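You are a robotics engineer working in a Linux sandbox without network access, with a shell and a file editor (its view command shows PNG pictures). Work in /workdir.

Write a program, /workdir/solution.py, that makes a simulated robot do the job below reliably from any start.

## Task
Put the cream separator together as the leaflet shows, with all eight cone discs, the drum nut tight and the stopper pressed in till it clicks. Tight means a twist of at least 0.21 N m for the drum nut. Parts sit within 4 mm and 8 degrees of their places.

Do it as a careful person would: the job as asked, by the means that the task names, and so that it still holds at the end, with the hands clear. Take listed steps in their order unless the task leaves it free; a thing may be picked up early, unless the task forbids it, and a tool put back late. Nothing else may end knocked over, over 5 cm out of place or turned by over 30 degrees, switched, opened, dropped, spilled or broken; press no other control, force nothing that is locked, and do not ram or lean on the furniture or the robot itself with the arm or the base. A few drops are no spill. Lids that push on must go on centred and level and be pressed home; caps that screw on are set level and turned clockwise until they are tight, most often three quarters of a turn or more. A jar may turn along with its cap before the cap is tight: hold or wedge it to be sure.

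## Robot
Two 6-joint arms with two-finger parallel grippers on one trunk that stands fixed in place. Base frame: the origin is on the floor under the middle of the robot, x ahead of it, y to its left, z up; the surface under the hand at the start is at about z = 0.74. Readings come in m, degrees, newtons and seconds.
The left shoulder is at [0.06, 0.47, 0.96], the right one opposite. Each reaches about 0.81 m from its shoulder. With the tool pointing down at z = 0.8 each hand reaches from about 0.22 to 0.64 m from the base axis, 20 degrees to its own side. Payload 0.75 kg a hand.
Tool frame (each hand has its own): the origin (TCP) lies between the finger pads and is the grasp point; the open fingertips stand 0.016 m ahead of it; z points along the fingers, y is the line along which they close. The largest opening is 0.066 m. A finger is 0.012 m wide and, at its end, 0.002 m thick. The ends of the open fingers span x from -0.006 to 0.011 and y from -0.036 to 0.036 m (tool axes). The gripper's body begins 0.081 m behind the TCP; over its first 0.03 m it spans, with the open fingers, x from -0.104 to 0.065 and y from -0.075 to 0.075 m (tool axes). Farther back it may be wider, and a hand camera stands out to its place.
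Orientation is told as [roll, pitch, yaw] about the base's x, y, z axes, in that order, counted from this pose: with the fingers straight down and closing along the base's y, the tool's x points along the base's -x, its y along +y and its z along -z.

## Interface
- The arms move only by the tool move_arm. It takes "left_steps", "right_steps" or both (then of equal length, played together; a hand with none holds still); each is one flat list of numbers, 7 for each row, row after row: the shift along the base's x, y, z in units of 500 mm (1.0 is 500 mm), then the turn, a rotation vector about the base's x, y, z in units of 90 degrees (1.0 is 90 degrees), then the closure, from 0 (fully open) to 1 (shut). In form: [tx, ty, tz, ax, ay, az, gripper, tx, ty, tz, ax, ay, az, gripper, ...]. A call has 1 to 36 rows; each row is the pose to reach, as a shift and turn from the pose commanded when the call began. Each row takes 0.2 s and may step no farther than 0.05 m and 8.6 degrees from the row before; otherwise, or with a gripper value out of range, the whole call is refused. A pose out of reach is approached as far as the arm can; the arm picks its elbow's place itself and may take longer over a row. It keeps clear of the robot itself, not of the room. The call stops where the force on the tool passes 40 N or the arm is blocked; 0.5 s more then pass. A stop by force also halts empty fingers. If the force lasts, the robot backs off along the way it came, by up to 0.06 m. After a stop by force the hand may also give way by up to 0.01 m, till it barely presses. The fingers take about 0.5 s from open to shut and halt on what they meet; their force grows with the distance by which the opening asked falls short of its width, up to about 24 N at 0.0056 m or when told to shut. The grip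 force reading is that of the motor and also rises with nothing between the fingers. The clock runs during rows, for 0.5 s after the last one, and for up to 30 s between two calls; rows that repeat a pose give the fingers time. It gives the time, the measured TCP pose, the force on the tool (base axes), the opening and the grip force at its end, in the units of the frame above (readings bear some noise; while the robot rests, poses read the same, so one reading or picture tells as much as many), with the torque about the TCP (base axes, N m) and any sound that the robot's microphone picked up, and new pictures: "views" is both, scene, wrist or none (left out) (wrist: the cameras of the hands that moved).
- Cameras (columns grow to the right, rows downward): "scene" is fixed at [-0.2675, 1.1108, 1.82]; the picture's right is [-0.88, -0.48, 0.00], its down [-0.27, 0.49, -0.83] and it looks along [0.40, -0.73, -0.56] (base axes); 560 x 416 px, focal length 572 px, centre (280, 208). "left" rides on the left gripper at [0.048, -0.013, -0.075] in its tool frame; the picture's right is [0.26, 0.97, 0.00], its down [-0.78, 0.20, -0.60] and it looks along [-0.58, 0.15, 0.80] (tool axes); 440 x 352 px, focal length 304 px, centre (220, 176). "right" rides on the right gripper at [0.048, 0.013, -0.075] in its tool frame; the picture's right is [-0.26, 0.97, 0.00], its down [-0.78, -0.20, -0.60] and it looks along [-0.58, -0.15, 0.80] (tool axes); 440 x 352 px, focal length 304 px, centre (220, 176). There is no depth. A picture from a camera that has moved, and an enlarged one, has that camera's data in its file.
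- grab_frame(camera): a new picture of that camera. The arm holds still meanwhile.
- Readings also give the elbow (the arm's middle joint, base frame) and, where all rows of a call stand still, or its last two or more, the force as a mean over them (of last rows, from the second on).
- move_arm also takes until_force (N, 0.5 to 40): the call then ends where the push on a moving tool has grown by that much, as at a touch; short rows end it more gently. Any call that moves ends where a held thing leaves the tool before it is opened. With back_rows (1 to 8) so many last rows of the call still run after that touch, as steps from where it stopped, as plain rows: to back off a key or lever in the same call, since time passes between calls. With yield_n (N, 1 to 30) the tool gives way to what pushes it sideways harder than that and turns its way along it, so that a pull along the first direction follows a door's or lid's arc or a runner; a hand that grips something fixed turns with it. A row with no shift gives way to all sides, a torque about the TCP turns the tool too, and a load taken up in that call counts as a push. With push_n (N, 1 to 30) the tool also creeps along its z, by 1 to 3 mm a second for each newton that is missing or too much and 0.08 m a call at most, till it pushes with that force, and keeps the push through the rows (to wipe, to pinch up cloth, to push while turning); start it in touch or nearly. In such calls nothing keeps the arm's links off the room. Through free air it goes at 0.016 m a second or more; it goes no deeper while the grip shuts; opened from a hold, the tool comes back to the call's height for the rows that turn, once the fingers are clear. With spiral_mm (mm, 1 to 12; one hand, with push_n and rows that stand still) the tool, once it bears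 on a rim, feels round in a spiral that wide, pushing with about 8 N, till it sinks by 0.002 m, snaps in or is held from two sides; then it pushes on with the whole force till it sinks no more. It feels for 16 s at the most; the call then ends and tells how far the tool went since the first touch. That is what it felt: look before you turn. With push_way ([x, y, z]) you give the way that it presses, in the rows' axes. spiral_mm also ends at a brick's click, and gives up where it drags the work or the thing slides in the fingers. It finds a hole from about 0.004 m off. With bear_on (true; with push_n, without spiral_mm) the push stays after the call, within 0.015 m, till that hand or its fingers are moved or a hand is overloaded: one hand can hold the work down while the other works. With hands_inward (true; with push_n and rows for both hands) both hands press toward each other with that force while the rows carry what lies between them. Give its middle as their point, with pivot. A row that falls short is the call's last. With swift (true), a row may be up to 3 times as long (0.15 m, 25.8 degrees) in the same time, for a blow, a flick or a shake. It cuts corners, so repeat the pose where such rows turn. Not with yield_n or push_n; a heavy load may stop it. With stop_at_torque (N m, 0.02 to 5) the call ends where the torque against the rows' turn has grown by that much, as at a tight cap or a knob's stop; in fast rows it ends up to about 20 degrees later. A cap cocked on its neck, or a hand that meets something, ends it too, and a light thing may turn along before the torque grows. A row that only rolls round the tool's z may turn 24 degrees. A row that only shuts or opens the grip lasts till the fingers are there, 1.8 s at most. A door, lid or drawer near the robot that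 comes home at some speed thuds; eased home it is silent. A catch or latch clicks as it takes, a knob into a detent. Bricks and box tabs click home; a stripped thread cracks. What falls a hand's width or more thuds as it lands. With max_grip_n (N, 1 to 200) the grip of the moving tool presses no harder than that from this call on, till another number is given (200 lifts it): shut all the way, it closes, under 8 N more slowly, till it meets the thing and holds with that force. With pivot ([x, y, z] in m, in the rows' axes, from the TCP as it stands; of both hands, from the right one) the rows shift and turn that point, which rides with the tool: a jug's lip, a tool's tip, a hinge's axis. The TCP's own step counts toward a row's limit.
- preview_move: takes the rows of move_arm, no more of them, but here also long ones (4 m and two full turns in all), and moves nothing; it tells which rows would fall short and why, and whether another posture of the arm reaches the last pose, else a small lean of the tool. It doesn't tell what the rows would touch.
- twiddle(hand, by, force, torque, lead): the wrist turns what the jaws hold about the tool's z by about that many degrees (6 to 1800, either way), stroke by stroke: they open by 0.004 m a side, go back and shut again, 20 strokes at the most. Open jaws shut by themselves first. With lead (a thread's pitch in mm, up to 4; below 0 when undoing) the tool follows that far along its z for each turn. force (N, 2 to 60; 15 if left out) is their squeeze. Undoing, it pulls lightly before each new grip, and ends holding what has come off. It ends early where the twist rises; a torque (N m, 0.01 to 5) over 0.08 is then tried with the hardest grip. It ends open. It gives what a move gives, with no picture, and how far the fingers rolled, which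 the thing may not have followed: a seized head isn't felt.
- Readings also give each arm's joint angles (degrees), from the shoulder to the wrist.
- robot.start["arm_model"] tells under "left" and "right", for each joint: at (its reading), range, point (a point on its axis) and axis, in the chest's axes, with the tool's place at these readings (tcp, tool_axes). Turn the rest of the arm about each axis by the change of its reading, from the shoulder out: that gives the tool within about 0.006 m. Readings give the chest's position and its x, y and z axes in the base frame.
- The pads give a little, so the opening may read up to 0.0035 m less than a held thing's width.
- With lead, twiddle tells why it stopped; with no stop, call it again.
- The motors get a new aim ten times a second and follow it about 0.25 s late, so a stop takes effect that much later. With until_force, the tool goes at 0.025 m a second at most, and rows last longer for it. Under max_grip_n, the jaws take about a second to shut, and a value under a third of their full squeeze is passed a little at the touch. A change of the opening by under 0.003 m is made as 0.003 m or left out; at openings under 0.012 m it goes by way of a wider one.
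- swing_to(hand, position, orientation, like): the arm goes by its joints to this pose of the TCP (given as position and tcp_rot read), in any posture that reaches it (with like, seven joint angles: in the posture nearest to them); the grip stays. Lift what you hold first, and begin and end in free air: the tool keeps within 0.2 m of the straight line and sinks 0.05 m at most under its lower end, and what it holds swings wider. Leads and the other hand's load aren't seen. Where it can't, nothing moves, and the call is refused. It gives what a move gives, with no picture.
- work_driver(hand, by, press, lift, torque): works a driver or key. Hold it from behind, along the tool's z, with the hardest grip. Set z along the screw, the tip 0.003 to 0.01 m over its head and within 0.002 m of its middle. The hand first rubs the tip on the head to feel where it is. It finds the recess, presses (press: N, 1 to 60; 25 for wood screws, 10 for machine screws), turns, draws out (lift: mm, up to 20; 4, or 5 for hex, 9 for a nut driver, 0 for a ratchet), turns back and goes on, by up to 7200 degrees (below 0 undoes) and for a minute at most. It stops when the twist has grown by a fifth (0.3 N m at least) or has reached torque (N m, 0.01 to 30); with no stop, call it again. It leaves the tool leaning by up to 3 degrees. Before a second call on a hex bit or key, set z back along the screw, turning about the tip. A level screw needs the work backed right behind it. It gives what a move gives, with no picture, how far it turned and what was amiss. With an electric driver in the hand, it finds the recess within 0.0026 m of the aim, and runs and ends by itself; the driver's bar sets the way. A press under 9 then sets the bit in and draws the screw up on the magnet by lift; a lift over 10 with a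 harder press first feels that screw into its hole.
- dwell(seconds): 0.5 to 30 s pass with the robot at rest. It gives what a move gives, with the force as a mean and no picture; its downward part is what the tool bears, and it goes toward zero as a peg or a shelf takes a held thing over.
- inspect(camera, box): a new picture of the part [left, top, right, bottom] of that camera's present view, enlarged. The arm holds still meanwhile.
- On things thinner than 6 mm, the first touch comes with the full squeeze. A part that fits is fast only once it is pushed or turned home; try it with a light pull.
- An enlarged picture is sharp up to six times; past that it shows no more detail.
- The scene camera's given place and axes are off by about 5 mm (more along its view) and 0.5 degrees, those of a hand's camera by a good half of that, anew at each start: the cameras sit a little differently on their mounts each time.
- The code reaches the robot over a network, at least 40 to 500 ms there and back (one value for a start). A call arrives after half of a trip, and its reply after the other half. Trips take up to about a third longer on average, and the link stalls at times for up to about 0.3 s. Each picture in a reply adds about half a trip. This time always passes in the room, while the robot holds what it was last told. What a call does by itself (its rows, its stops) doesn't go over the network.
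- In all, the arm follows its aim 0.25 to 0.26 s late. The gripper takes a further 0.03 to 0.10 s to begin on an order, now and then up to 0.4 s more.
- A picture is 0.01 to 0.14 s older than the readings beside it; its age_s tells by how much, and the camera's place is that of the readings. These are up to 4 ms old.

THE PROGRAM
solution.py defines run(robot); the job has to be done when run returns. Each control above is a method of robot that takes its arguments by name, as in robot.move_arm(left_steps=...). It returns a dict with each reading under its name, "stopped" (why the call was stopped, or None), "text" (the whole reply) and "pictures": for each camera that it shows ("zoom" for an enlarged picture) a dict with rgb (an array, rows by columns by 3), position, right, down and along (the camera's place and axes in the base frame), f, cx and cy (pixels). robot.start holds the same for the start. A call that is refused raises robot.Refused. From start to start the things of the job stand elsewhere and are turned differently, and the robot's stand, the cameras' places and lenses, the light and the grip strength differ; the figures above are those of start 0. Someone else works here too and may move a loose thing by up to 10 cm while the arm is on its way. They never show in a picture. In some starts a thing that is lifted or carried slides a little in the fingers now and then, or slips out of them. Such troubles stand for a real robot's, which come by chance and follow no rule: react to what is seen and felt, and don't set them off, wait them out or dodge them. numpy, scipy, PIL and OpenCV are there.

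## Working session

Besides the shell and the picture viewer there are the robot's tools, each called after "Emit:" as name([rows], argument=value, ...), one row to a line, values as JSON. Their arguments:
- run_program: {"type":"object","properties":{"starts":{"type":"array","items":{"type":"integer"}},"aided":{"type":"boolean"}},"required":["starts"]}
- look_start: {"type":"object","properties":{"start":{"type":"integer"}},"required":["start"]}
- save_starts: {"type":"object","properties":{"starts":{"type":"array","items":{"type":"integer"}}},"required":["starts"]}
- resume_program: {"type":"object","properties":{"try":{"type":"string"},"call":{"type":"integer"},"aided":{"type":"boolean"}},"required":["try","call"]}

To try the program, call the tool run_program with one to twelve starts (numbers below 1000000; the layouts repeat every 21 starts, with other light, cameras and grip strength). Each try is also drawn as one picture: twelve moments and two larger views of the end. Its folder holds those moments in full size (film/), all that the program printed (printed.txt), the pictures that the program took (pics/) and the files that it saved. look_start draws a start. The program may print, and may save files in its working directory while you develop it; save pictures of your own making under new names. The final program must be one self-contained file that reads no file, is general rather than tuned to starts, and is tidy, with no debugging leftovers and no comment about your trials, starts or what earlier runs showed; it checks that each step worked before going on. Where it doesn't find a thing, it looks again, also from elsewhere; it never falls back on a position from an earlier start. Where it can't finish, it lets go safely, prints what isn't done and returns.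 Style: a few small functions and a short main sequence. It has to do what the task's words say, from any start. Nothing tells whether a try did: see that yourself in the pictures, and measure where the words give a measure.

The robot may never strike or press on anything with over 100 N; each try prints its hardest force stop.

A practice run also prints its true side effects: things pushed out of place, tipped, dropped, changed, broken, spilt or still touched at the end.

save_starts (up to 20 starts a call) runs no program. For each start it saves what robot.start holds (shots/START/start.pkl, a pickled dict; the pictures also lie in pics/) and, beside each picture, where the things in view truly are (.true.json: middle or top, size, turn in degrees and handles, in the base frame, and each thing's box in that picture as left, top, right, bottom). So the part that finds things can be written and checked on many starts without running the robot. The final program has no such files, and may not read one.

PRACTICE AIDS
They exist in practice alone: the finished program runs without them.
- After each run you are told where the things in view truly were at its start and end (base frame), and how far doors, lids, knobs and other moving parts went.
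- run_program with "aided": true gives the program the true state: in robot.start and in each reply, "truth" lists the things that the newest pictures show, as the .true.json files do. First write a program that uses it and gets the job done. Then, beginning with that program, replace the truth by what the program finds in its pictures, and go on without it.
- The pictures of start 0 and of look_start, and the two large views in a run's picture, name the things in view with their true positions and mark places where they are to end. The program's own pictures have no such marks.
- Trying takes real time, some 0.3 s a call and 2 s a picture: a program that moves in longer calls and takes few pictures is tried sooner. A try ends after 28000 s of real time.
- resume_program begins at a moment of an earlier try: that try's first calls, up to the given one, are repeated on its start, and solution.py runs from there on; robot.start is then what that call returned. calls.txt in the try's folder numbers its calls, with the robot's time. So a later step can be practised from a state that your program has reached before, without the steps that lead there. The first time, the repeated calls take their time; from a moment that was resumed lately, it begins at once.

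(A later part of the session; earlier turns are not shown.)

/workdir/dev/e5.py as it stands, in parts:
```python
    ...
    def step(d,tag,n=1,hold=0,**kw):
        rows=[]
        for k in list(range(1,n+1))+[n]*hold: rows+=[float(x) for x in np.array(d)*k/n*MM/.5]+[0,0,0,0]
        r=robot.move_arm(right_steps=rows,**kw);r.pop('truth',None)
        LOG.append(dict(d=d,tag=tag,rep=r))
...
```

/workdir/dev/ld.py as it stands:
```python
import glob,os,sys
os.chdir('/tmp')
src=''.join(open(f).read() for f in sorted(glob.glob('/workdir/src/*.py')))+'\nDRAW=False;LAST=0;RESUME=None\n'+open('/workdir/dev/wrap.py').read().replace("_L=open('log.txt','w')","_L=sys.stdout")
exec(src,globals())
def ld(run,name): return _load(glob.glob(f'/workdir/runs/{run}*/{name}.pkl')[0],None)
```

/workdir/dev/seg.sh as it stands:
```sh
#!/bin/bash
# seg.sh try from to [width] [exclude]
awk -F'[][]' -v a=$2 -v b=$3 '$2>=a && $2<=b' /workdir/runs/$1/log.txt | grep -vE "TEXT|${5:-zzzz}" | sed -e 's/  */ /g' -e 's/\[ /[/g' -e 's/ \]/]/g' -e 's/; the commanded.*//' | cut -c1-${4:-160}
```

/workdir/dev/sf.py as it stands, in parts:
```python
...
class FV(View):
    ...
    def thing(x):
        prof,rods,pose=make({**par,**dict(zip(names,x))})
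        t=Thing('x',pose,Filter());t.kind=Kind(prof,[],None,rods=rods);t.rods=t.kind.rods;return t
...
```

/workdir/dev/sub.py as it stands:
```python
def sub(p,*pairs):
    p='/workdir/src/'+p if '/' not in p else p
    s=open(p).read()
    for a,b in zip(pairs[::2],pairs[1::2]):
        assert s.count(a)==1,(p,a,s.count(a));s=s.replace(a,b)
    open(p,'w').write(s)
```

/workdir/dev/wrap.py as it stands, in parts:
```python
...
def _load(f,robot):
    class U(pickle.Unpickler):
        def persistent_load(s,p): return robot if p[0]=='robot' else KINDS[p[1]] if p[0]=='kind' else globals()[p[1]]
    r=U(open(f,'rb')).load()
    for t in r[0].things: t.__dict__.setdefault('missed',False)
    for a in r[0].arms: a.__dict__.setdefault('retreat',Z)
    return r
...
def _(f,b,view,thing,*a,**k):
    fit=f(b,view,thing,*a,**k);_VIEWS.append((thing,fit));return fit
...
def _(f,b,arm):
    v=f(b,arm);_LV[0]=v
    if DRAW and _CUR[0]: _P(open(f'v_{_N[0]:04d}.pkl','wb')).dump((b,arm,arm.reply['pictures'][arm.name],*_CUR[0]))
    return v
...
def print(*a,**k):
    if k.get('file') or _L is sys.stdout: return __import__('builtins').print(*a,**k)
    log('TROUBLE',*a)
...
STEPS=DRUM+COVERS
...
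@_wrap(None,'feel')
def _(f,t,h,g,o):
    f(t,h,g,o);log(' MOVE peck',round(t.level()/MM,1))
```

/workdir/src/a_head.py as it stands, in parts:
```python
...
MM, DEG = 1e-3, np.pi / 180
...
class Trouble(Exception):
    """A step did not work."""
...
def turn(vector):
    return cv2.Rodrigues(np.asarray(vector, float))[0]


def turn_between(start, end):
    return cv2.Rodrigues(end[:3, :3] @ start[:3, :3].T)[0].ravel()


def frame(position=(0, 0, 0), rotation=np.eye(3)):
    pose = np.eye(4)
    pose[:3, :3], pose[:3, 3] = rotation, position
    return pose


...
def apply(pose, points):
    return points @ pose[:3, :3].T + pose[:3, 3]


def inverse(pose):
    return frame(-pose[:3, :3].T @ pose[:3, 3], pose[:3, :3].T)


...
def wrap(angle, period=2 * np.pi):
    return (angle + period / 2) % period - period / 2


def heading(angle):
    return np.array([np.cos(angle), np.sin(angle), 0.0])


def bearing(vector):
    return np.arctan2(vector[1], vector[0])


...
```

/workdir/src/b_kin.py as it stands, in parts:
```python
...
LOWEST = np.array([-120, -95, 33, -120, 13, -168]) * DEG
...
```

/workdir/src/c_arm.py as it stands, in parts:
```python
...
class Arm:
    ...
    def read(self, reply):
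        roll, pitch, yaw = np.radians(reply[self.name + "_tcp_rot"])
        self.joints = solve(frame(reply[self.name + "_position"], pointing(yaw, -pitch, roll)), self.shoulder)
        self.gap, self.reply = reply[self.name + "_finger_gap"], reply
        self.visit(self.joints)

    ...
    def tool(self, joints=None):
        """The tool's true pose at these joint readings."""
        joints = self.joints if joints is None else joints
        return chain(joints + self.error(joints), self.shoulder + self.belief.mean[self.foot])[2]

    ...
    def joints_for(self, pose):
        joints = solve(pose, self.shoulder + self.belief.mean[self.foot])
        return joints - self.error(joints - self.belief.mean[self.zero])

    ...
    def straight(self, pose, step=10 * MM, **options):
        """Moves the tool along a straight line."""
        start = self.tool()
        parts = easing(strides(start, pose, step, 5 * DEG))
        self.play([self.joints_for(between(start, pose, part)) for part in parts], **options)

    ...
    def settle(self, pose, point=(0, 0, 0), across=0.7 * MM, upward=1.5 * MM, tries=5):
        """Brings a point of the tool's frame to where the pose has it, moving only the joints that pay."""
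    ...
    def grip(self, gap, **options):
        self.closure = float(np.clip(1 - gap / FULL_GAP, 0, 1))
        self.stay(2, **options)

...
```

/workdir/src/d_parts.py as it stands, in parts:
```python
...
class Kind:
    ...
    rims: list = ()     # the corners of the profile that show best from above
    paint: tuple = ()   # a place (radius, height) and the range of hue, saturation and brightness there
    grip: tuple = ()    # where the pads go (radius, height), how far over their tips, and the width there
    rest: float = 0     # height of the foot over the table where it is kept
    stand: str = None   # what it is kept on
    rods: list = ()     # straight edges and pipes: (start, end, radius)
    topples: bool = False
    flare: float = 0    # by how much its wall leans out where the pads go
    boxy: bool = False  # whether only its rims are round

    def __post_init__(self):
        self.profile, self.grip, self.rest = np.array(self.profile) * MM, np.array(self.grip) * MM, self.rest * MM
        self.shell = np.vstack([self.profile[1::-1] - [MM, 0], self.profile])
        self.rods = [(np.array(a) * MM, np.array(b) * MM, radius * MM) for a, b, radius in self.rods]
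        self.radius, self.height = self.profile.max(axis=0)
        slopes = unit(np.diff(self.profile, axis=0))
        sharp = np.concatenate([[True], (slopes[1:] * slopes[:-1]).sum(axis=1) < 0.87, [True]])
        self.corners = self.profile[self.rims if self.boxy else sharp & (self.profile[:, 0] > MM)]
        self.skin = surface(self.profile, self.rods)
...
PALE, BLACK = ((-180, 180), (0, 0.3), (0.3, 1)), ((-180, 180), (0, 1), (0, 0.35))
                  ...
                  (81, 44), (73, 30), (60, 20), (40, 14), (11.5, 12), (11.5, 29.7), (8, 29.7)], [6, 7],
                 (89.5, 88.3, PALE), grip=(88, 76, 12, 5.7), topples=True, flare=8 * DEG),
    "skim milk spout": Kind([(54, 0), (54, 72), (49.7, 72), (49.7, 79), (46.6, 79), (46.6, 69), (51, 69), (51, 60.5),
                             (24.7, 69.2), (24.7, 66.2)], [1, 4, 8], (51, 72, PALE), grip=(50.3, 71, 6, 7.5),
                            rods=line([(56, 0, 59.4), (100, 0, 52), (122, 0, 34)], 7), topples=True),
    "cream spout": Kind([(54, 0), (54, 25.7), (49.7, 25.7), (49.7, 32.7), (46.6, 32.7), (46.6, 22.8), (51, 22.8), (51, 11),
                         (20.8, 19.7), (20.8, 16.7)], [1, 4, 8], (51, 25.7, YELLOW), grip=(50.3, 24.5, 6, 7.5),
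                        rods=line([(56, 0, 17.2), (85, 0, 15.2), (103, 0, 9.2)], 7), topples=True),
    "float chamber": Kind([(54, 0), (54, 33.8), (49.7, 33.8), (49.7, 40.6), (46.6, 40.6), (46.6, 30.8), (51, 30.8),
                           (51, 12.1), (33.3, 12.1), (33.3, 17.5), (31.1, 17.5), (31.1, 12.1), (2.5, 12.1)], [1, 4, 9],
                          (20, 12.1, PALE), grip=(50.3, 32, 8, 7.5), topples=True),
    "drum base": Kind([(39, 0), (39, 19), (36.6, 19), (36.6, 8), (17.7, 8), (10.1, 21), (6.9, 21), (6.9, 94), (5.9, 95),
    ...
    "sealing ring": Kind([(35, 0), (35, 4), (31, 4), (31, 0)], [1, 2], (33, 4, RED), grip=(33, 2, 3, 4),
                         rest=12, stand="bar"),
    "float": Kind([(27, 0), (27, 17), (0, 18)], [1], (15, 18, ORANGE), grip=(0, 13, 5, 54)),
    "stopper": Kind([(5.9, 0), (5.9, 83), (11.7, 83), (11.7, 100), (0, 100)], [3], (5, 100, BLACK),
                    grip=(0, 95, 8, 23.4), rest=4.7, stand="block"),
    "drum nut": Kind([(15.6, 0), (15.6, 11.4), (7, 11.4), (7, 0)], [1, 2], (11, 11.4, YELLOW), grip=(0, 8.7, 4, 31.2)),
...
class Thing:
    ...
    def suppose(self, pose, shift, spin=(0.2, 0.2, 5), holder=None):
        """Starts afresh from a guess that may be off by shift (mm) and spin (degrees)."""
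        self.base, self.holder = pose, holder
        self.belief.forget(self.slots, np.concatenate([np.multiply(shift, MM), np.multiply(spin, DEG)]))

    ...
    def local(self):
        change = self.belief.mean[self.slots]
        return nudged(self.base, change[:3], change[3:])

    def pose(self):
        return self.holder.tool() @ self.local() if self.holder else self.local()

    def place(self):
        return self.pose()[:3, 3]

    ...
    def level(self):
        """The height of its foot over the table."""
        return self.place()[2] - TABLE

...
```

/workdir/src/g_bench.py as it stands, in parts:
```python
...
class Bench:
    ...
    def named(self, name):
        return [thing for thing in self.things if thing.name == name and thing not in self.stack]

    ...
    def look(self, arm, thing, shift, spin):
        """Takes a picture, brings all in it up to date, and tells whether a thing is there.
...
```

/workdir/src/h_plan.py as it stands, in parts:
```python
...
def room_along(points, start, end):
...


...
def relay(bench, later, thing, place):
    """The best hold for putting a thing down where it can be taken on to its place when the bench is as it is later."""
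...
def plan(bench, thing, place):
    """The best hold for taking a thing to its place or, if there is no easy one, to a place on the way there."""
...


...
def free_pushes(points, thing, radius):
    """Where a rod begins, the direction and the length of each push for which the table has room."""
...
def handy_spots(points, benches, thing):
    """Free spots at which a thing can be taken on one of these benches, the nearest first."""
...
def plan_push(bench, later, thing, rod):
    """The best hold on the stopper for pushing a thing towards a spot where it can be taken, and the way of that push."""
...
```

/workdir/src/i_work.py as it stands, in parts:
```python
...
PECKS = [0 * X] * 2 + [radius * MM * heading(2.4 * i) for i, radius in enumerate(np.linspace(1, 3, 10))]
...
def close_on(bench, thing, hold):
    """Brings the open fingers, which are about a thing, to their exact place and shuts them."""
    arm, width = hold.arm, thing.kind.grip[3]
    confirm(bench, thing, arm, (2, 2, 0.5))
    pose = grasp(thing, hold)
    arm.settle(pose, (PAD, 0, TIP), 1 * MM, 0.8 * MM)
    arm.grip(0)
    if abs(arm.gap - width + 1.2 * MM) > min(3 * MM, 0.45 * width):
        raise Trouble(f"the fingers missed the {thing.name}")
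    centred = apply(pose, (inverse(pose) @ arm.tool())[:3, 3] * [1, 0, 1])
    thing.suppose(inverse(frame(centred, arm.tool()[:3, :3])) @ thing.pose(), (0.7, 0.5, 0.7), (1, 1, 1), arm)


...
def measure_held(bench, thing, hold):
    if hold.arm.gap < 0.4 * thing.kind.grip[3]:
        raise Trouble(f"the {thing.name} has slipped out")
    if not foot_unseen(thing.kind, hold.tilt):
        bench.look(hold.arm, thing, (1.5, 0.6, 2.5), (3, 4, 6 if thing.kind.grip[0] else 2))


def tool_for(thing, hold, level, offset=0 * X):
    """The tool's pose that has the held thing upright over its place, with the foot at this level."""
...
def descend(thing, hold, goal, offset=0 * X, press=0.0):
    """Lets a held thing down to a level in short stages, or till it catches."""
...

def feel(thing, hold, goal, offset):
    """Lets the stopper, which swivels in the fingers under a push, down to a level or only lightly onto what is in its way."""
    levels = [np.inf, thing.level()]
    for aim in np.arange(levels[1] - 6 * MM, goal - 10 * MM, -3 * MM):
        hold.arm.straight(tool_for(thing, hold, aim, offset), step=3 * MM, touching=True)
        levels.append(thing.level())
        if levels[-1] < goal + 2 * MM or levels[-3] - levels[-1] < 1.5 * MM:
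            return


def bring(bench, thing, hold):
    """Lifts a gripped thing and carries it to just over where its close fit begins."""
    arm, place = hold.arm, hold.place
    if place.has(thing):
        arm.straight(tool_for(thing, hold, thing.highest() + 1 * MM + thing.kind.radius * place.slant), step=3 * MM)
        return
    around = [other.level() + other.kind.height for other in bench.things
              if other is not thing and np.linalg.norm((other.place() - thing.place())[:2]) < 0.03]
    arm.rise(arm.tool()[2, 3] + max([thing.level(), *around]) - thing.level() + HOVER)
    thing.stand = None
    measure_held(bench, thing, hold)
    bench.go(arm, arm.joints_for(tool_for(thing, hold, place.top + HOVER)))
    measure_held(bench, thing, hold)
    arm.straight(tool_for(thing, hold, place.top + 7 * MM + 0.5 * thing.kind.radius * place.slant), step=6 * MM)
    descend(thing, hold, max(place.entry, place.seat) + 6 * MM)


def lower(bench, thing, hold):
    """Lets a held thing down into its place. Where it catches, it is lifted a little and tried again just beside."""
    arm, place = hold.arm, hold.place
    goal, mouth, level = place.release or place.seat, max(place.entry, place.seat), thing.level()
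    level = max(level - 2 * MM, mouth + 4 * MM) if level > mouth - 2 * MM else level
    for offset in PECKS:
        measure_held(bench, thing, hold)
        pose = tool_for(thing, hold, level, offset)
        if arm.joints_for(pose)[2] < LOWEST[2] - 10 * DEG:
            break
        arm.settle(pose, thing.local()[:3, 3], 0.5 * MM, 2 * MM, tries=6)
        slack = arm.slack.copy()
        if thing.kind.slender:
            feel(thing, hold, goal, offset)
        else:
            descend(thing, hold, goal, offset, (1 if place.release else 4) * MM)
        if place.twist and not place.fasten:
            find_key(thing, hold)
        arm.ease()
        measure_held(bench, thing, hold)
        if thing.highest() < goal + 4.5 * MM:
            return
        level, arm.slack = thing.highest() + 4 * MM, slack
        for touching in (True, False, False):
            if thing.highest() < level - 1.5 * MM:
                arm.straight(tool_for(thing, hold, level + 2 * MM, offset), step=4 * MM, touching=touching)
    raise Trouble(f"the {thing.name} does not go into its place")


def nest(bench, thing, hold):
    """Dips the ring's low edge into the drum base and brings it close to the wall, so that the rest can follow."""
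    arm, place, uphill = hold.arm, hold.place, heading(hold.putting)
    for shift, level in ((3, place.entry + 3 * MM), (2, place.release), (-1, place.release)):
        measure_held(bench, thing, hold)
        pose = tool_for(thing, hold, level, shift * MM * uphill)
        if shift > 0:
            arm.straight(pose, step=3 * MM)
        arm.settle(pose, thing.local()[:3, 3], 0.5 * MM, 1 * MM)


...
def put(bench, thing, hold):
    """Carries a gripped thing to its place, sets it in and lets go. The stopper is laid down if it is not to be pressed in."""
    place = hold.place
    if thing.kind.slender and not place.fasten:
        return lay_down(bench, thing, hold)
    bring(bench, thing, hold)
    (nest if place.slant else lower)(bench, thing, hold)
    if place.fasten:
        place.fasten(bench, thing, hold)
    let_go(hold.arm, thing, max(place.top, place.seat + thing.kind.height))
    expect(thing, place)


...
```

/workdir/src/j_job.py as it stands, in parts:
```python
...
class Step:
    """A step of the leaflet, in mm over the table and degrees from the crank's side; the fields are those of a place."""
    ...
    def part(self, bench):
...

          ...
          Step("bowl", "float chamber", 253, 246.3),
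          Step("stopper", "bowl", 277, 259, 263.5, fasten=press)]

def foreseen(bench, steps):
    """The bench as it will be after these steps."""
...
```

```bash
cd /workdir; dev/seg.sh 049_start36 425 520 170 "zzz" | head -90
```

```text
[426] settle [-0.6 -1.5 0.] -> [-0.9 -0.2 -0.5] rot [0.1 0.3 -0.1] calls 2 F [3.8, 3.4, 0.1]
[427] straight to z 383.8 err [0.6 0.4 0.4] F [10.1, 6.1, 4.1] gap 22.0 foot 285.3
[427] settle [0.6 0.3 0.] -> [0.6 0.3 0.] rot [-0.1 0. 0.4] calls 0 F [10.1, 6.1, 4.1]
[428] straight to z 382.0 err [0.4 1. 1.6] F [7.4, 4.1, 1.6] gap 22.0 foot 284.7
[429] look r held sup 0.76/219 ch [-6.5 4.7 -5.3 -2.3 -5.5 -1.9] stopper rel [-7.2 1.6 283.5] lean [5.8 0.4] | 
[431] settle [-8.5 0.1 0.8] -> [0.1 0.2 -0.] rot [0.2 -0.1 0.2] calls 2 F [10.5, 7.0, 3.0]
[432] straight to z 376.5 err [0.3 -0.4 2.6] F [0.5, 0.7, 4.0] gap 22.0 foot 279.3
[433] straight to z 373.5 err [0.4 0. 1.3] F [1.4, 0.8, 3.6] gap 22.0 foot 275.0
[434] straight to z 370.5 err [0.3 0.1 2.4] F [1.5, 0.6, 5.0] gap 22.0 foot 273.1
[435] straight to z 367.5 err [1.6 0.2 5.3] F [3.6, 2.1, 7.5] gap 22.0 foot 273.1
[436] straight to z 364.5 err [2. 0.1 8.2] F [4.4, 3.7, 10.0] gap 22.0 foot 273.1
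[436] MOVE peck 273.1
[438] look r held sup 0.81/217 ch [-2.6 -0.3 -3.5 0.2 -2.9 -0.] stopper rel [1.4 3.5 272.9] lean [1.3 -1.] | 
[439] straight to z 378.4 err [0.5 -1. -1.1] F [9.5, 5.3, 0.2] gap 22.0 foot 278.0
[440] look r held sup 0.77/213 ch [0. 0.6 0.1 -0.2 -0.1 -0.4] stopper rel [1.8 -0.1 278.2] lean [0.2 0.3] | 
[441] settle [0.5 -1.6 1.2] -> [-0.4 0.1 -0.1] rot [0.3 0.3 -0.3] calls 1 F [6.5, 3.7, 0.5]
[442] straight to z 370.4 err [0.6 0.2 2.] F [8.9, 5.6, 3.2] gap 22.0 foot 273.0
[443] straight to z 367.4 err [0.9 0.2 4.9] F [7.0, 5.1, 4.5] gap 22.0 foot 273.0
[444] straight to z 364.4 err [1.7 0. 7.5] F [3.7, 3.3, 9.4] gap 22.2 foot 272.8
[444] MOVE peck 272.8
[446] look r held sup 0.74/226 ch [-1.3 0.2 -2.7 -0.1 -1.8 -0.2] stopper rel [2.2 2.1 273.1] lean [0.5 -0.2] | 
[447] straight to z 377.9 err [1. -0. 0.4] F [1.1, 0.4, -4.6] gap 22.2 foot 279.5
[448] look r held sup 0.73/226 ch [0.1 0. 0.1 0. 0. -0.1] stopper rel [2.3 1.9 280.5] lean [-0.1 -0.] | 
[453] settle [-0. 0.4 3.3] -> [0.3 -0.4 0.2] rot [-0.7 0.1 -0.2] calls 5 F [-1.9, -1.7, 0.2]
[454] straight to z 370.0 err [0.2 2.2 2.1] F [8.1, 6.9, 2.2] gap 22.2 foot 273.6
[455] straight to z 367.0 err [-0. 1.9 4.9] F [5.7, 5.8, 4.8] gap 22.2 foot 273.4
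[456] straight to z 364.0 err [-0.3 1.4 7.9] F [-0.8, -0.5, 5.9] gap 22.2 foot 273.4
[456] MOVE peck 273.4
[458] look r held sup 0.75/234 ch [-0.3 -0.4 -0.5 0.2 -0.4 0.1] stopper rel [3.2 3.7 273.2] lean [-0.6 -0.5] | 
[459] straight to z 377.8 err [-0.3 1.2 1.4] F [-7.1, -5.2, -4.9] gap 22.2 foot 280.7
[460] look r held sup 0.74/230 ch [-0.2 0. -0.5 -0. -0.3 -0.] stopper rel [1.8 3.1 280.9] lean [0.2 -0.2] | 
[464] settle [1.4 0.7 3.6] -> [0.4 0. -0.2] rot [0.6 0.6 -0.6] calls 4 F [-1.8, -3.2, -0.2]
[465] straight to z 369.5 err [1.3 -0.6 2.] F [8.1, 6.1, 2.6] gap 22.2 foot 273.1
[466] straight to z 366.5 err [0.5 -0.5 5.] F [7.4, 2.7, 4.3] gap 22.2 foot 273.2
[467] straight to z 363.5 err [1.4 -0.4 8.1] F [0.7, -0.1, 8.7] gap 22.2 foot 273.4
[467] MOVE peck 273.4
[469] look r held sup 0.76/231 ch [-1. -0.2 -1.5 -0. -1.1 0.1] stopper rel [1.7 1.6 273.2] lean [0.1 0.3] | 
[470] straight to z 377.5 err [0.2 -0.4 -2.3] F [-7.1, -6.5, -3.5] gap 22.2 foot 276.9
[471] look r held sup 0.72/231 ch [0.2 -0.1 0. 0.1 0.1 0.1] stopper rel [0.1 1. 277.1] lean [0.5 0.7] | 
[472] settle [-1.3 0.9 -0.1] -> [0.2 -0.2 0.3] rot [-0.4 -0.1 -0.4] calls 1 F [-4.2, -4.7, -1.0]
[473] straight to z 369.7 err [0.5 2. 1.6] F [6.6, 8.1, 1.6] gap 22.2 foot 273.2
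[474] straight to z 366.7 err [-0.3 1.5 4.7] F [5.6, 3.6, 2.8] gap 22.2 foot 273.3
[475] straight to z 363.7 err [0.1 1.1 7.7] F [-0.9, 1.3, 6.1] gap 22.2 foot 273.4
[475] MOVE peck 273.4
[477] look r held sup 0.73/233 ch [-0.3 0.1 -0.9 -0.1 -0.6 -0.] stopper rel [2.5 1.6 273.6] lean [-0.6 -0.1] | bowl:0.41/515/6
[478] straight to z 377.6 err [0.3 1.3 -2.8] F [-6.9, -5.5, -4.6] gap 22.2 foot 276.9
[479] look r held sup 0.71/237 ch [0.1 -0.2 0.1 0.1 0.1 0.1] stopper rel [1.8 0.7 277.1] lean [0. 0.4] | 
[485] settle [-0.5 -2.2 -0.5] -> [-1.1 0.3 -0.6] rot [0.4 0.7 -0.6] calls 6 F [-3.5, -2.6, -2.9]
[486] straight to z 368.9 err [0.1 -0.6 2.7] F [8.5, 6.3, 4.0] gap 22.2 foot 273.7
[487] straight to z 365.9 err [-0.6 -0.8 5.3] F [1.6, 0.7, 8.6] gap 22.2 foot 273.5
[488] straight to z 362.9 err [-0.2 -1. 8.2] F [-5.0, -3.8, 5.2] gap 22.2 foot 273.5
[488] MOVE peck 273.5
[490] look r held sup 0.80/233 ch [-1.4 -0.8 -3.2 0.9 -2.1 0.2] stopper rel [1.3 3.5 273.8] lean [0.6 -1.] | 
[491] straight to z 377.1 err [-1.4 -1.2 -2.] F [-6.9, -6.8, -4.5] gap 22.2 foot 277.9
[492] look r held sup 0.75/234 ch [-0. 0.4 -0.1 -0.1 -0.1 -0.2] stopper rel [0.2 1. 278.] lean [0.6 0.4] | 
[497] settle [0.8 -0.3 0.] -> [0.2 -0.5 0.3] rot [-0.3 0.5 -0.8] calls 5 F [-5.0, -3.9, -1.9]
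[498] straight to z 369.4 err [0.2 -0.1 1.6] F [9.1, 6.9, 2.2] gap 22.2 foot 273.8
[499] straight to z 366.4 err [-0.2 -0.3 4.3] F [6.0, 6.1, 4.8] gap 22.2 foot 273.6
[500] straight to z 363.4 err [0.2 -0.6 7.] F [1.9, 2.6, 9.3] gap 22.2 foot 273.4
[500] MOVE peck 273.4
[502] look r held sup 0.78/238 ch [-0.6 -0.2 -1.3 0.1 -0.9 0.1] stopper rel [0.2 1.4 273.5] lean [-0.1 -0.3] | 
[503] straight to z 376.4 err [0.4 -0.4 -3.3] F [-5.8, -6.5, -3.7] gap 22.2 foot 276.1
[504] look r held sup 0.77/238 ch [0.1 -0.6 0.3 0.2 0.1 0.3] stopper rel [0. 0.7 276.3] lean [0.2 0.] | 
[506] settle [-3.1 0.3 -1.2] -> [0.2 0.2 0.1] rot [-0.4 0.1 -1.2] calls 2 F [-7.5, -6.9, -3.8]
[507] straight to z 368.6 err [-1. 0.9 2.3] F [9.0, 8.4, 2.8] gap 22.2 foot 274.0
[508] straight to z 365.6 err [-1.5 1. 5.3] F [6.1, 7.1, 4.5] gap 22.2 foot 274.0
[509] straight to z 362.6 err [-0.9 0. 8.] F [-0.7, 0.6, 9.4] gap 22.2 foot 273.9
[509] MOVE peck 273.9
[511] look r held sup 0.77/263 ch [3.2 -3. 5.1 2.9 3.7 0.9] stopper rel [11.8 0.3 274.6] lean [-5.5 -0.1] | 
[512] straight to z 378.4 err [-1.7 2.2 -0.8] F [-7.9, -5.3, -5.1] gap 22.2 foot 280.4
[513] look r held sup 0.79/260 ch [0.2 -0.2 -0.1 -0.1 0.3 0.1] stopper rel [1.6 1.6 280.4] lean [-0.1 0.4] | 
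[514] settle [0.8 -2.2 1.2] -> [0.1 -0.6 -0.3] rot [-0. 0.2 0.3] calls 1 F [-7.7, -4.3, -4.4]
[515] straight to z 369.9 err [0. -2.7 -1.2] F [1.7, 1.2, 3.7] gap 22.2 foot 271.8
[516] straight to z 366.9 err [0. -2.1 1.4] F [-5.5, -7.0, -3.2] gap 22.2 foot 271.4
[517] straight to z 363.9 err [-0.3 -2. 1.5] F [1.5, -0.4, 5.4] gap 22.0 foot 268.4
[518] straight to z 360.9 err [-0.4 -1.6 -2.1] F [-1.4, -2.7, 1.4] gap 22.0 foot 261.9
[518] MOVE peck 261.9
[520] look r held sup 0.79/236 ch [0.8 -0.2 0.9 -0. 0.8 0.1] stopper rel [1.7 1.7 262.2] lean [-0.8 0.3] | 
```

```bash
cd /workdir; cat > /tmp/t1.py <<'E'
exec(open('/workdir/dev/ld.py').read())
log=lambda *a:0
b=ld('049_start45','ck_0')[0]
i=13;step=STEPS[i];thing=step.part(b);later=foreseen(b,STEPS[:i])
print(thing.place())
h=plan(later,thing,step.place(later));print('waiting',h.cost,h.arm and h.arm.name,h.tilt/DEG,h.taking/DEG,h.place.anchor.name)
h=relay(b,later,thing,step.place(later));print('relay',h.cost)
E
python3 /tmp/t1.py
```

```text
[ 0.6 -0.   0.7]
waiting inf right -55.0 0.0 drum base
relay inf
```

```bash
cd /workdir; ls runs/049_start36/look_04*.jpg runs/049_start36/look_05*.jpg | xargs -n1 basename | tr '\n' ' '; cat dev/mont.py; python3 - <<'E'
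import cv2,numpy as np,glob
fs=['0414','0416','0429','0440','0504','0511','0513','0520']
ims=[]
for f in sorted(glob.glob('/workdir/runs/049_start36/look_0[45]*.jpg')):
    n=int(f[-8:-4])
    if n in (409,410,411,412,413,414,415,416,429,440,504,511,513,520):
        im=cv2.imread(f)[200:620,240:640].copy();cv2.putText(im,str(n),(5,25),0,0.8,(0,0,255),2);ims.append(im)
ims=ims[-8:]
cv2.imwrite('/tmp/m.png',np.vstack([np.hstack(ims[:4]),np.hstack(ims[4:8])]))
E
```

```text
look_0401.jpg look_0408.jpg look_0411.jpg look_0414.jpg look_0429.jpg look_0438.jpg look_0440.jpg look_0446.jpg look_0448.jpg look_0458.jpg look_0460.jpg look_0469.jpg look_0471.jpg look_0477.jpg look_0479.jpg look_0490.jpg look_0492.jpg look_0502.jpg look_0504.jpg look_0511.jpg look_0513.jpg look_0520.jpg look_0544.jpg import sys,cv2,numpy as np
def mont(files,out,cols,scale=1):
    ims=[cv2.imread(f) if isinstance(f,str) else f for f in files]
    ims=[cv2.resize(i,None,fx=scale,fy=scale,interpolation=cv2.INTER_CUBIC if scale>1 else cv2.INTER_AREA) for i in ims]
    h=max(i.shape[0] for i in ims);w=max(i.shape[1] for i in ims)
    rows=(len(ims)+cols-1)//cols
    M=np.zeros((rows*h,cols*w,3),np.uint8)
    for k,i in enumerate(ims):
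        M[k//cols*h:k//cols*h+i.shape[0],k%cols*w:k%cols*w+i.shape[1]]=i
    cv2.imwrite(out,M)
if __name__=='__main__':
    mont(sys.argv[4:],sys.argv[1],int(sys.argv[2]),float(sys.argv[3]))
```

View /tmp/m.png

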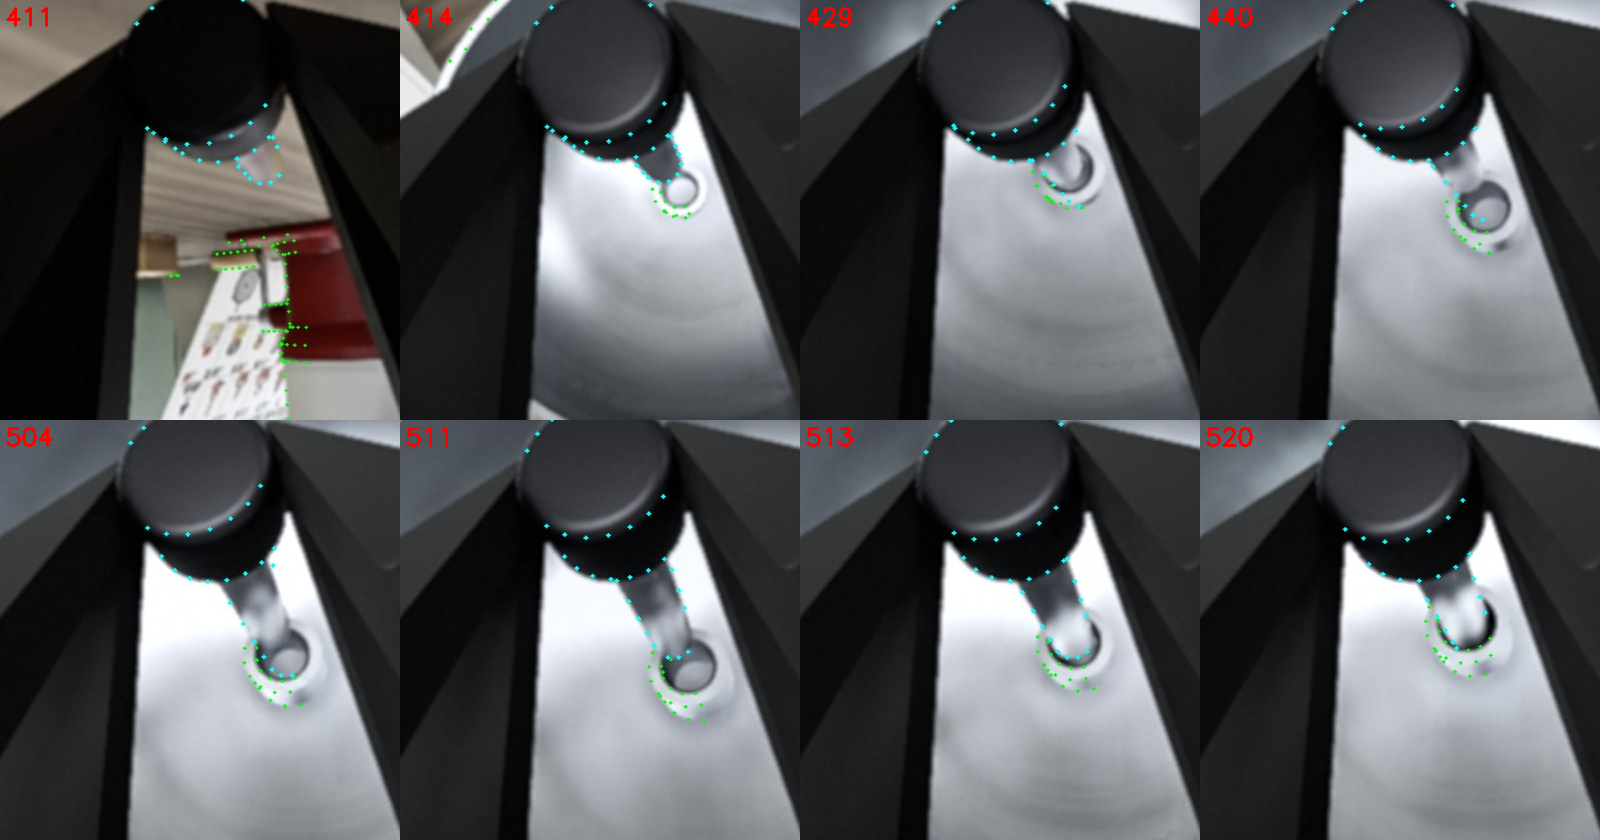

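```bash
cd /workdir; cat > /tmp/t2.py <<'E'
exec(open('/workdir/dev/ld.py').read())
import re
for run in sorted(glob.glob('/workdir/runs/04[2-9]_*')):
    ns=[int(m.group(1)) for m in re.finditer(r'\[(\d+)\]   look . held.*stopper rel',open(run+'/log.txt').read())]
    out=[]
    for n in ns:
        f=f'{run}/v_{n:04d}.pkl'
        if not os.path.exists(f): continue
        try: b,arm,pic,t,a=_load(f,None)
        except Exception as e: continue
        L=t.local();out.append(f'{n}:{L[1,3]/MM:.1f}/{apply(L,.095*Z)[1]/MM:.1f}/{np.degrees(np.arctan2(-L[0,2],-L[2,2])):.0f}')
    print(run[14:],' '.join(out[:14] if len(out)<15 else out[:6]+['..']+out[-8:]))
E
python3 /tmp/t2.py
```

```text
042_start10 
042_start12 62:0.3/-0.0/38 64:1.0/0.1/38 78:-0.1/0.0/36 80:-0.1/-0.0/36 82:0.2/-0.0/37 90:0.8/0.0/39 .. 291:2.4/-0.2/52 302:1.9/-0.2/51 304:2.0/-0.1/51 313:1.6/-0.1/51 1459:-0.0/-0.0/-40 1461:0.2/-0.0/-39 1478:1.1/0.0/-39 1486:1.1/0.0/-39
042_start17 62:0.4/0.0/45 64:1.0/-0.4/50 79:1.5/-0.3/51 81:-0.3/-0.1/44 83:0.9/-0.2/50 91:1.6/-0.4/51 .. 645:-1.1/0.0/52 656:-0.6/0.1/52 658:-0.9/0.1/52 670:-0.8/0.1/52 1805:1.0/0.2/-42 1809:0.0/-0.0/-41 1825:-0.2/0.0/-42 1835:-1.1/-0.0/-41
042_start2 1194:-0.9/0.0/-48 1197:-2.6/0.2/-47 1212:-2.6/0.2/-47 1226:-1.3/0.1/-50
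042_start3 61:0.0/0.0/19 63:0.6/-0.2/20 72:0.3/-0.2/19 74:0.2/-0.3/19 78:-0.1/-0.3/17 82:-0.1/-0.3/17 .. 146:-2.1/0.1/53 160:-2.4/0.2/50 162:-1.2/0.3/50 176:-1.3/0.5/50 178:-1.9/-0.2/51 186:-1.8/-0.7/53 188:0.2/-0.6/52 202:0.3/-0.7/52
042_start6 59:-0.5/-0.0/10 61:-1.2/-0.1/10 80:-1.5/-0.1/10 82:-1.3/-0.1/10 84:-1.2/-0.1/10 89:-1.1/-0.1/10 91:-0.3/-0.1/16 104:-0.8/-0.1/14 1218:0.1/-0.0/-30 1221:-0.0/-0.3/-30 1235:-0.2/-0.3/-31 1243:-0.5/-0.3/-31
043_start12 193:0.9/0.1/10 195:2.3/-0.2/12 209:2.0/-0.2/12 211:1.8/-0.2/13 213:1.6/-0.2/12 225:1.7/-0.2/12 .. 259:0.3/-0.2/15 269:0.2/-0.1/15 271:-0.1/-0.2/13 283:-0.5/-0.1/8 285:0.2/-0.1/9 300:0.6/-0.1/4 302:2.6/-0.3/2 310:4.0/-0.0/-27
043_start17 
043_start3 
043_start36 71:-1.8/-0.3/-21 74:0.4/-0.0/-21 86:1.9/0.0/-21 89:2.4/0.0/-21 91:3.3/0.0/-21 101:3.1/0.1/-21 .. 145:-4.3/-0.0/-23 156:-4.9/-0.2/-24 158:-5.2/-0.2/-24 172:-5.6/-0.2/-24 174:-6.9/-0.2/-25 180:-6.9/-0.2/-24 182:-8.8/-0.2/-24 196:-10.1/-0.2/-23
044_start10 
045_start10 
046_start24 1409:0.4/0.1/-48 1411:0.6/-0.8/-52 1428:3.9/-0.9/-51 1442:3.6/-0.8/-51 1444:2.0/-0.8/-54 1458:2.4/-0.7/-53 1460:2.6/-0.7/-54 1473:2.5/-0.9/-52 1475:-1.0/-0.6/-50 1488:-1.7/-0.3/-46
046_start54 1268:0.2/-0.1/-48 1270:-0.4/-0.3/-50 1288:-0.0/-0.4/-51 1294:0.5/-0.4/-51 1296:-0.7/-0.3/-52 1307:-1.8/-0.3/-51 1309:-0.9/-0.4/-50 1318:-1.3/-0.5/-48 1320:0.2/-0.5/-48 1330:1.7/-0.6/-46 1332:1.9/-0.6/-46 1340:2.2/-0.6/-46
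046_start57 
046_start59 1351:-0.0/0.0/-47 1355:-1.4/-0.0/-46 1368:-1.4/-0.0/-46 1375:-1.4/0.0/-46
047_start27 88:-0.7/-0.0/-1 96:1.0/-0.3/1 115:0.2/-0.0/-49 117:0.1/-0.1/-48 128:-0.0/-0.1/-48 130:-0.3/-0.1/-48 135:-0.9/-0.1/-48 149:-0.6/-0.0/-48
047_start36 61:0.7/0.0/9 63:-0.0/-0.3/10 77:-0.2/-0.3/10 79:-0.3/-0.3/9 81:-0.1/-0.3/9 95:-0.2/-0.3/10 99:-0.8/-0.3/11 110:0.3/-0.3/3 113:-0.3/-0.3/3 124:0.6/-0.3/-3 128:0.5/-0.2/-13 136:7.4/-0.8/-16
047_start45 
047_start57 66:1.1/0.1/9 68:0.7/-0.4/9 80:0.4/-0.4/9 82:0.5/-0.4/9 84:0.2/-0.4/9 98:0.3/-0.4/9
048_start36 66:0.5/0.0/9 68:1.0/-0.4/9 82:0.7/-0.4/9 84:0.3/-0.4/9 86:0.4/-0.4/9 99:0.5/-0.4/9 .. 333:0.8/-0.4/28 344:0.8/-0.4/29 346:0.7/-0.4/30 353:0.6/-0.4/30 355:1.0/-0.4/33 363:1.0/-0.4/34 387:-1.1/-0.1/9 389:-0.1/-0.3/10
048_start45 
049_start36 103:-2.4/-0.4/-48 106:-2.3/0.0/-47 411:0.8/0.2/-47 414:1.0/-0.2/-47 429:0.5/-0.4/-47 438:5.2/-0.5/-53 .. 479:5.2/-0.8/-60 490:5.0/-0.8/-60 492:4.2/-0.7/-62 502:4.6/-0.7/-62 504:4.3/-0.7/-63 511:3.8/-0.7/-63 513:0.7/-0.1/-59 520:0.5/-0.2/-59
049_start45 
```

```bash
cd /workdir; cat > /tmp/e4.py <<'E'
exec(open('dev/sub.py').read())
s=open('src/i_work.py').read()
a=s.index('def feel('); b=s.index('def bring(')
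s=s[:a]+s[b:]
a=s.index('def nest(')
s=s[:a]+'''def feel(thing, hold, offset):
    """Lets the stopper, which swivels in the fingers under a push, down into the tube or only lightly onto its rim."""
    arm, goal, levels, slack = hold.arm, hold.place.release, [np.inf, thing.level()], hold.arm.slack.copy()
    for aim in np.arange(levels[1] - 6 * MM, goal - 10 * MM, -3 * MM):
        arm.straight(tool_for(thing, hold, aim, offset), step=3 * MM, touching=True)
        levels.append(thing.level())
        if levels[-1] < goal + 2 * MM or levels[-3] - levels[-1] < 1.5 * MM:
            return


def insert(bench, thing, hold):
    """Lets the stopper into the bowl's tube. It is measured beside the tube, with whose rims its shiny foot would blend."""
    arm, place, offsets = hold.arm, hold.place, iter(PECKS)
    while thing.level() > place.release + 4.5 * MM:
        offset = next(offsets, None)
        if offset is None:
            raise Trouble("the stopper does not go into the bowl")
        arm.straight(tool_for(thing, hold, place.entry + 15 * MM), step=4 * MM, touching=True)
        arm.straight(tool_for(thing, hold, place.entry + 35 * MM, -35 * MM * heading(hold.putting)))
        measure_held(bench, thing, hold)
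        arm.straight(tool_for(thing, hold, place.entry + 18 * MM, offset), step=6 * MM)
        bench.look(arm, thing, (0.2, 0.2, 0.2), (0.2, 0.2, 0.2))
        descend(thing, hold, place.entry + 5 * MM, offset)
        arm.settle(tool_for(thing, hold, place.entry + 4 * MM, offset), thing.local()[:3, 3], 0.5 * MM, 2 * MM, tries=6)
        feel(thing, hold, offset)


'''.replace("arm, goal, levels, slack = hold.arm, hold.place.release, [np.inf, thing.level()], hold.arm.slack.copy()","arm, goal, levels = hold.arm, hold.place.release, [np.inf, thing.level()]")+s[a:]
open('src/i_work.py','w').write(s)
sub('i_work.py','''        pose = tool_for(thing, hold, level, offset)
        if arm.joints_for(pose)[2] < LOWEST[2] - 10 * DEG:
            break
        arm.settle(pose, thing.local()[:3, 3], 0.5 * MM, 2 * MM, tries=6)
        slack = arm.slack.copy()
        if thing.kind.slender:
            feel(thing, hold, goal, offset)
        else:
            descend(thing, hold, goal, offset, (1 if place.release else 4) * MM)
''','''        arm.settle(tool_for(thing, hold, level, offset), thing.local()[:3, 3], 0.5 * MM, 2 * MM, tries=6)
        slack = arm.slack.copy()
        descend(thing, hold, goal, offset, (1 if place.release else 4) * MM)
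''',
"(nest if place.slant else lower)(bench, thing, hold)","(nest if place.slant else insert if thing.kind.slender else lower)(bench, thing, hold)",
'''    centred = apply(pose, (inverse(pose) @ arm.tool())[:3, 3] * [1, 0, 1])
    thing.suppose(inverse(frame(centred, arm.tool()[:3, :3])) @ thing.pose(), (0.7, 0.5, 0.7), (1, 1, 1), arm)
''','''    off, wobble = inverse(pose) @ arm.tool(), np.minimum(thing.kind.wobble, 1)
    squared = pose @ frame(off[:3, 3] * [1, 0, 1], turn(turn_between(np.eye(3), off) * (wobble == 1)))
    thing.suppose(inverse(squared) @ thing.pose(), (0.7, 0.5, 0.7), wobble, arm)
''',
"(1.5, 0.6, 2.5), (3, 4, 6 if thing.kind.grip[0] else 2))","(1.5, 0.6, 2.5), thing.kind.wobble)")
sub('d_parts.py',"""    boxy: bool = False  # whether only its rims are round
""","""    boxy: bool = False  # whether only its rims are round
    wobble: tuple = (3, 4, 2)   # by how many degrees it may turn in the fingers, about the tool's axes
""",
"(89.5, 88.3, PALE), grip=(88, 76, 12, 5.7), topples=True, flare=8 * DEG)","(89.5, 88.3, PALE), grip=(88, 76, 12, 5.7), topples=True, flare=8 * DEG, wobble=BY_WALL)",
"(122, 0, 34)], 7), topples=True)","(122, 0, 34)], 7), topples=True, wobble=BY_WALL)",
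"(103, 0, 9.2)], 7), topples=True)","(103, 0, 9.2)], 7), topples=True, wobble=BY_WALL)",
"grip=(50.3, 32, 8, 7.5), topples=True)","grip=(50.3, 32, 8, 7.5), topples=True, wobble=BY_WALL)",
'''rest=12, stand="bar")''','''rest=12, stand="bar", wobble=BY_WALL)''',
'''rest=4.7, stand="block")''','''rest=4.7, stand="block", wobble=(0.4, 4, 0.4))''',
"CRANK = ","BY_WALL = (3, 4, 6)\nCRANK = ")
sub('j_job.py','Step("stopper", "bowl", 277,','Step("stopper", "bowl", 275,')
sub('/workdir/dev/wrap.py',"def _(f,t,h,g,o):\n    f(t,h,g,o)","def _(f,t,h,o):\n    f(t,h,o)")
E
python3 /tmp/e4.py; cat dev/pushopts.py; cat dev/map2.py | head -30
```

```text
exec(open('/workdir/dev/ld.py').read())
for tr in sys.argv[1:]:
    b=ld(tr,'ck_0')[0];t=b.named('drum nut')[0];later=foreseen(b,DRUM[:-1]);p=t.place();rod=b.named('stopper')[0]
    if tr.endswith('10'): b=later
    print(tr,'nut',p.round(3).tolist(),'housing',b.stack[0].place().round(3).tolist())
    taking=taking_costs(b,rod);points=b.points(without=t)[:,:2];radius=.0156;level=0
    for start,direction,length in free_pushes(points,t,radius):
        if length>.051: continue
        out=[]
        for slant in (0,12*DEG,24*DEG):
            back, way = slant * (t.kind.height - level) * direction, (min(length, 60 * MM) + GAP - 6 * MM) * direction
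            places = [Place(mark(point), level + 6 * MM, t.kind.height, slant=slant) for point in (start - back, start + way)]
            first, last = (putting_costs(b, rod, place) for place in places)
            hold = either_arm(taking, {arm: np.maximum(first[arm], last[arm]) for arm in first}, places[0])
            out.append(f'{hold.cost:6.1f} t{hold.tilt/DEG:4.0f} az{hold.putting/DEG:4.0f}' if hold.cost<np.inf else '     -            ')
        print(f'dir {bearing(direction)/DEG:5.0f} len {length/MM:3.0f}',' | '.join(out))
exec(open('/workdir/dev/ld.py').read())
ims=[]
for tr in sys.argv[1:]:
    b=ld(tr,'ck_0')[0]
    im=np.full((400,560,3),255,np.uint8)
    def px(p): return (int(250-(p[1]+0.1)*700),int(390-(p[0]-0.25)*700))
    for t in b.things:
        for p in t.skin(): cv2.circle(im,px(p),0,(int(min(255,(p[2]-.74)*2000)),0,0),-1)
    for t in b.things:
        if t.name not in('cone disc','peg','bar','block'): cv2.putText(im,t.name.split()[-1],px(t.place()),0,.45,(0,0,255),1)
    for a in b.arms:
        for r in (0.6,0.7,0.76): cv2.circle(im,px(a.shoulder),int(r*700),(0,150,0) if a.side>0 else (0,160,255),1)
    cv2.putText(im,tr,(5,15),0,.6,(0,0,0),1);cv2.rectangle(im,(0,0),(559,399),(0,0,0))
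    ims.append(im)
while len(ims)%3: ims.append(ims[0]*0)
cv2.imwrite('/tmp/map.png',np.vstack([np.hstack(ims[i:i+3]) for i in range(0,len(ims),3)]))
```

```bash
cd /workdir; cat > /tmp/t3.py <<'E'
exec(open('/workdir/dev/ld.py').read())
log=lambda *a:0
b=ld('049_start45','ck_0')[0]
i=13;step=STEPS[i];thing=step.part(b);later=foreseen(b,STEPS[:i]);rod=b.named('stopper')[0]
np.set_printoptions(precision=3)
print(thing.place())
t0=time.time()
points=b.points(without=thing)
spots = list(itertools.islice(handy_spots(points, {b, later}, thing), 12));print(len(spots),[((s-thing.place())[:2]*1000).round().tolist() for s in spots],time.time()-t0)
def remainder(goal):
        return min((np.linalg.norm(spot - goal) + 50 * MM * (room_along(points, goal, spot) < thing.kind.radius) for spot in spots), default=np.inf) / MM
print('now',remainder(thing.place()))
rated = sorted([(remainder(thing.place() + length * direction), round(bearing(direction)/DEG),length) for start, direction, length in free_pushes(points, thing, .0156)])
print([(round(a),d,round(l*1000)) for a,d,l in rated])
h,way=plan_push(b,later,thing,rod);print(h.cost,way,time.time()-t0)
E
python3 /tmp/t3.py; python3 dev/map2.py 049_start45 046_start24 046_start54
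```

```text
[ 0.64  -0.045  0.74 ]
12 [[-40.0, 40.0], [-60.0, 20.0], [-20.0, 60.0], [-60.0, 40.0], [-40.0, 60.0], [-80.0, 0.0], [0.0, 80.0], [-80.0, 20.0], [-20.0, 80.0], [-60.0, 60.0], [-40.0, 80.0], [-100.0, 0.0]] 6.164372205734253
now 56.56854249492385
[(3, 132, 55), (8, 108, 55), (9, 144, 55), (10, 156, 55), (11, 168, 55), (14, 120, 55), (15, 96, 55), (17, 132, 40), (18, 144, 40), (21, 180, 55), (21, 120, 40), (23, 108, 40), (24, 156, 40), (24, 168, 40), (26, 96, 40), (26, 84, 55), (28, 180, 40), (32, 84, 40), (32, 132, 25), (32, 144, 25), (32, 72, 55), (33, 120, 25), (34, 156, 25), (35, -168, 40), (36, 108, 25), (38, 168, 25), (39, 72, 40), (39, 96, 25), (40, 180, 25), (42, 84, 25), (42, 60, 55), (44, -168, 25), (46, 72, 25), (47, 60, 40), (48, -156, 25), (50, 60, 25), (53, -144, 25), (54, 48, 55), (55, 48, 25), (56, 48, 40), (58, -132, 25), (60, -132, 40), (61, 36, 25), (63, -120, 25), (64, 36, 40), (66, 24, 25), (68, -120, 40), (68, -108, 25), (71, 12, 25), (71, 24, 40), (73, -96, 25), (75, 0, 25), (75, -108, 40), (77, -84, 25), (79, 12, 40), (79, -12, 25), (80, -72, 25), (80, -24, 25), (81, -60, 25), (81, -36, 25), (82, -48, 25), (82, -96, 40), (88, -84, 40), (89, -120, 55), (90, -12, 40), (92, -96, 55), (93, -72, 40), (95, -24, 40), (95, -108, 55), (96, -60, 40), (96, -36, 40), (97, -48, 40), (100, -84, 55), (106, -72, 55), (111, -60, 55), (112, -48, 55)]
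inf None 60.894410610198975
```

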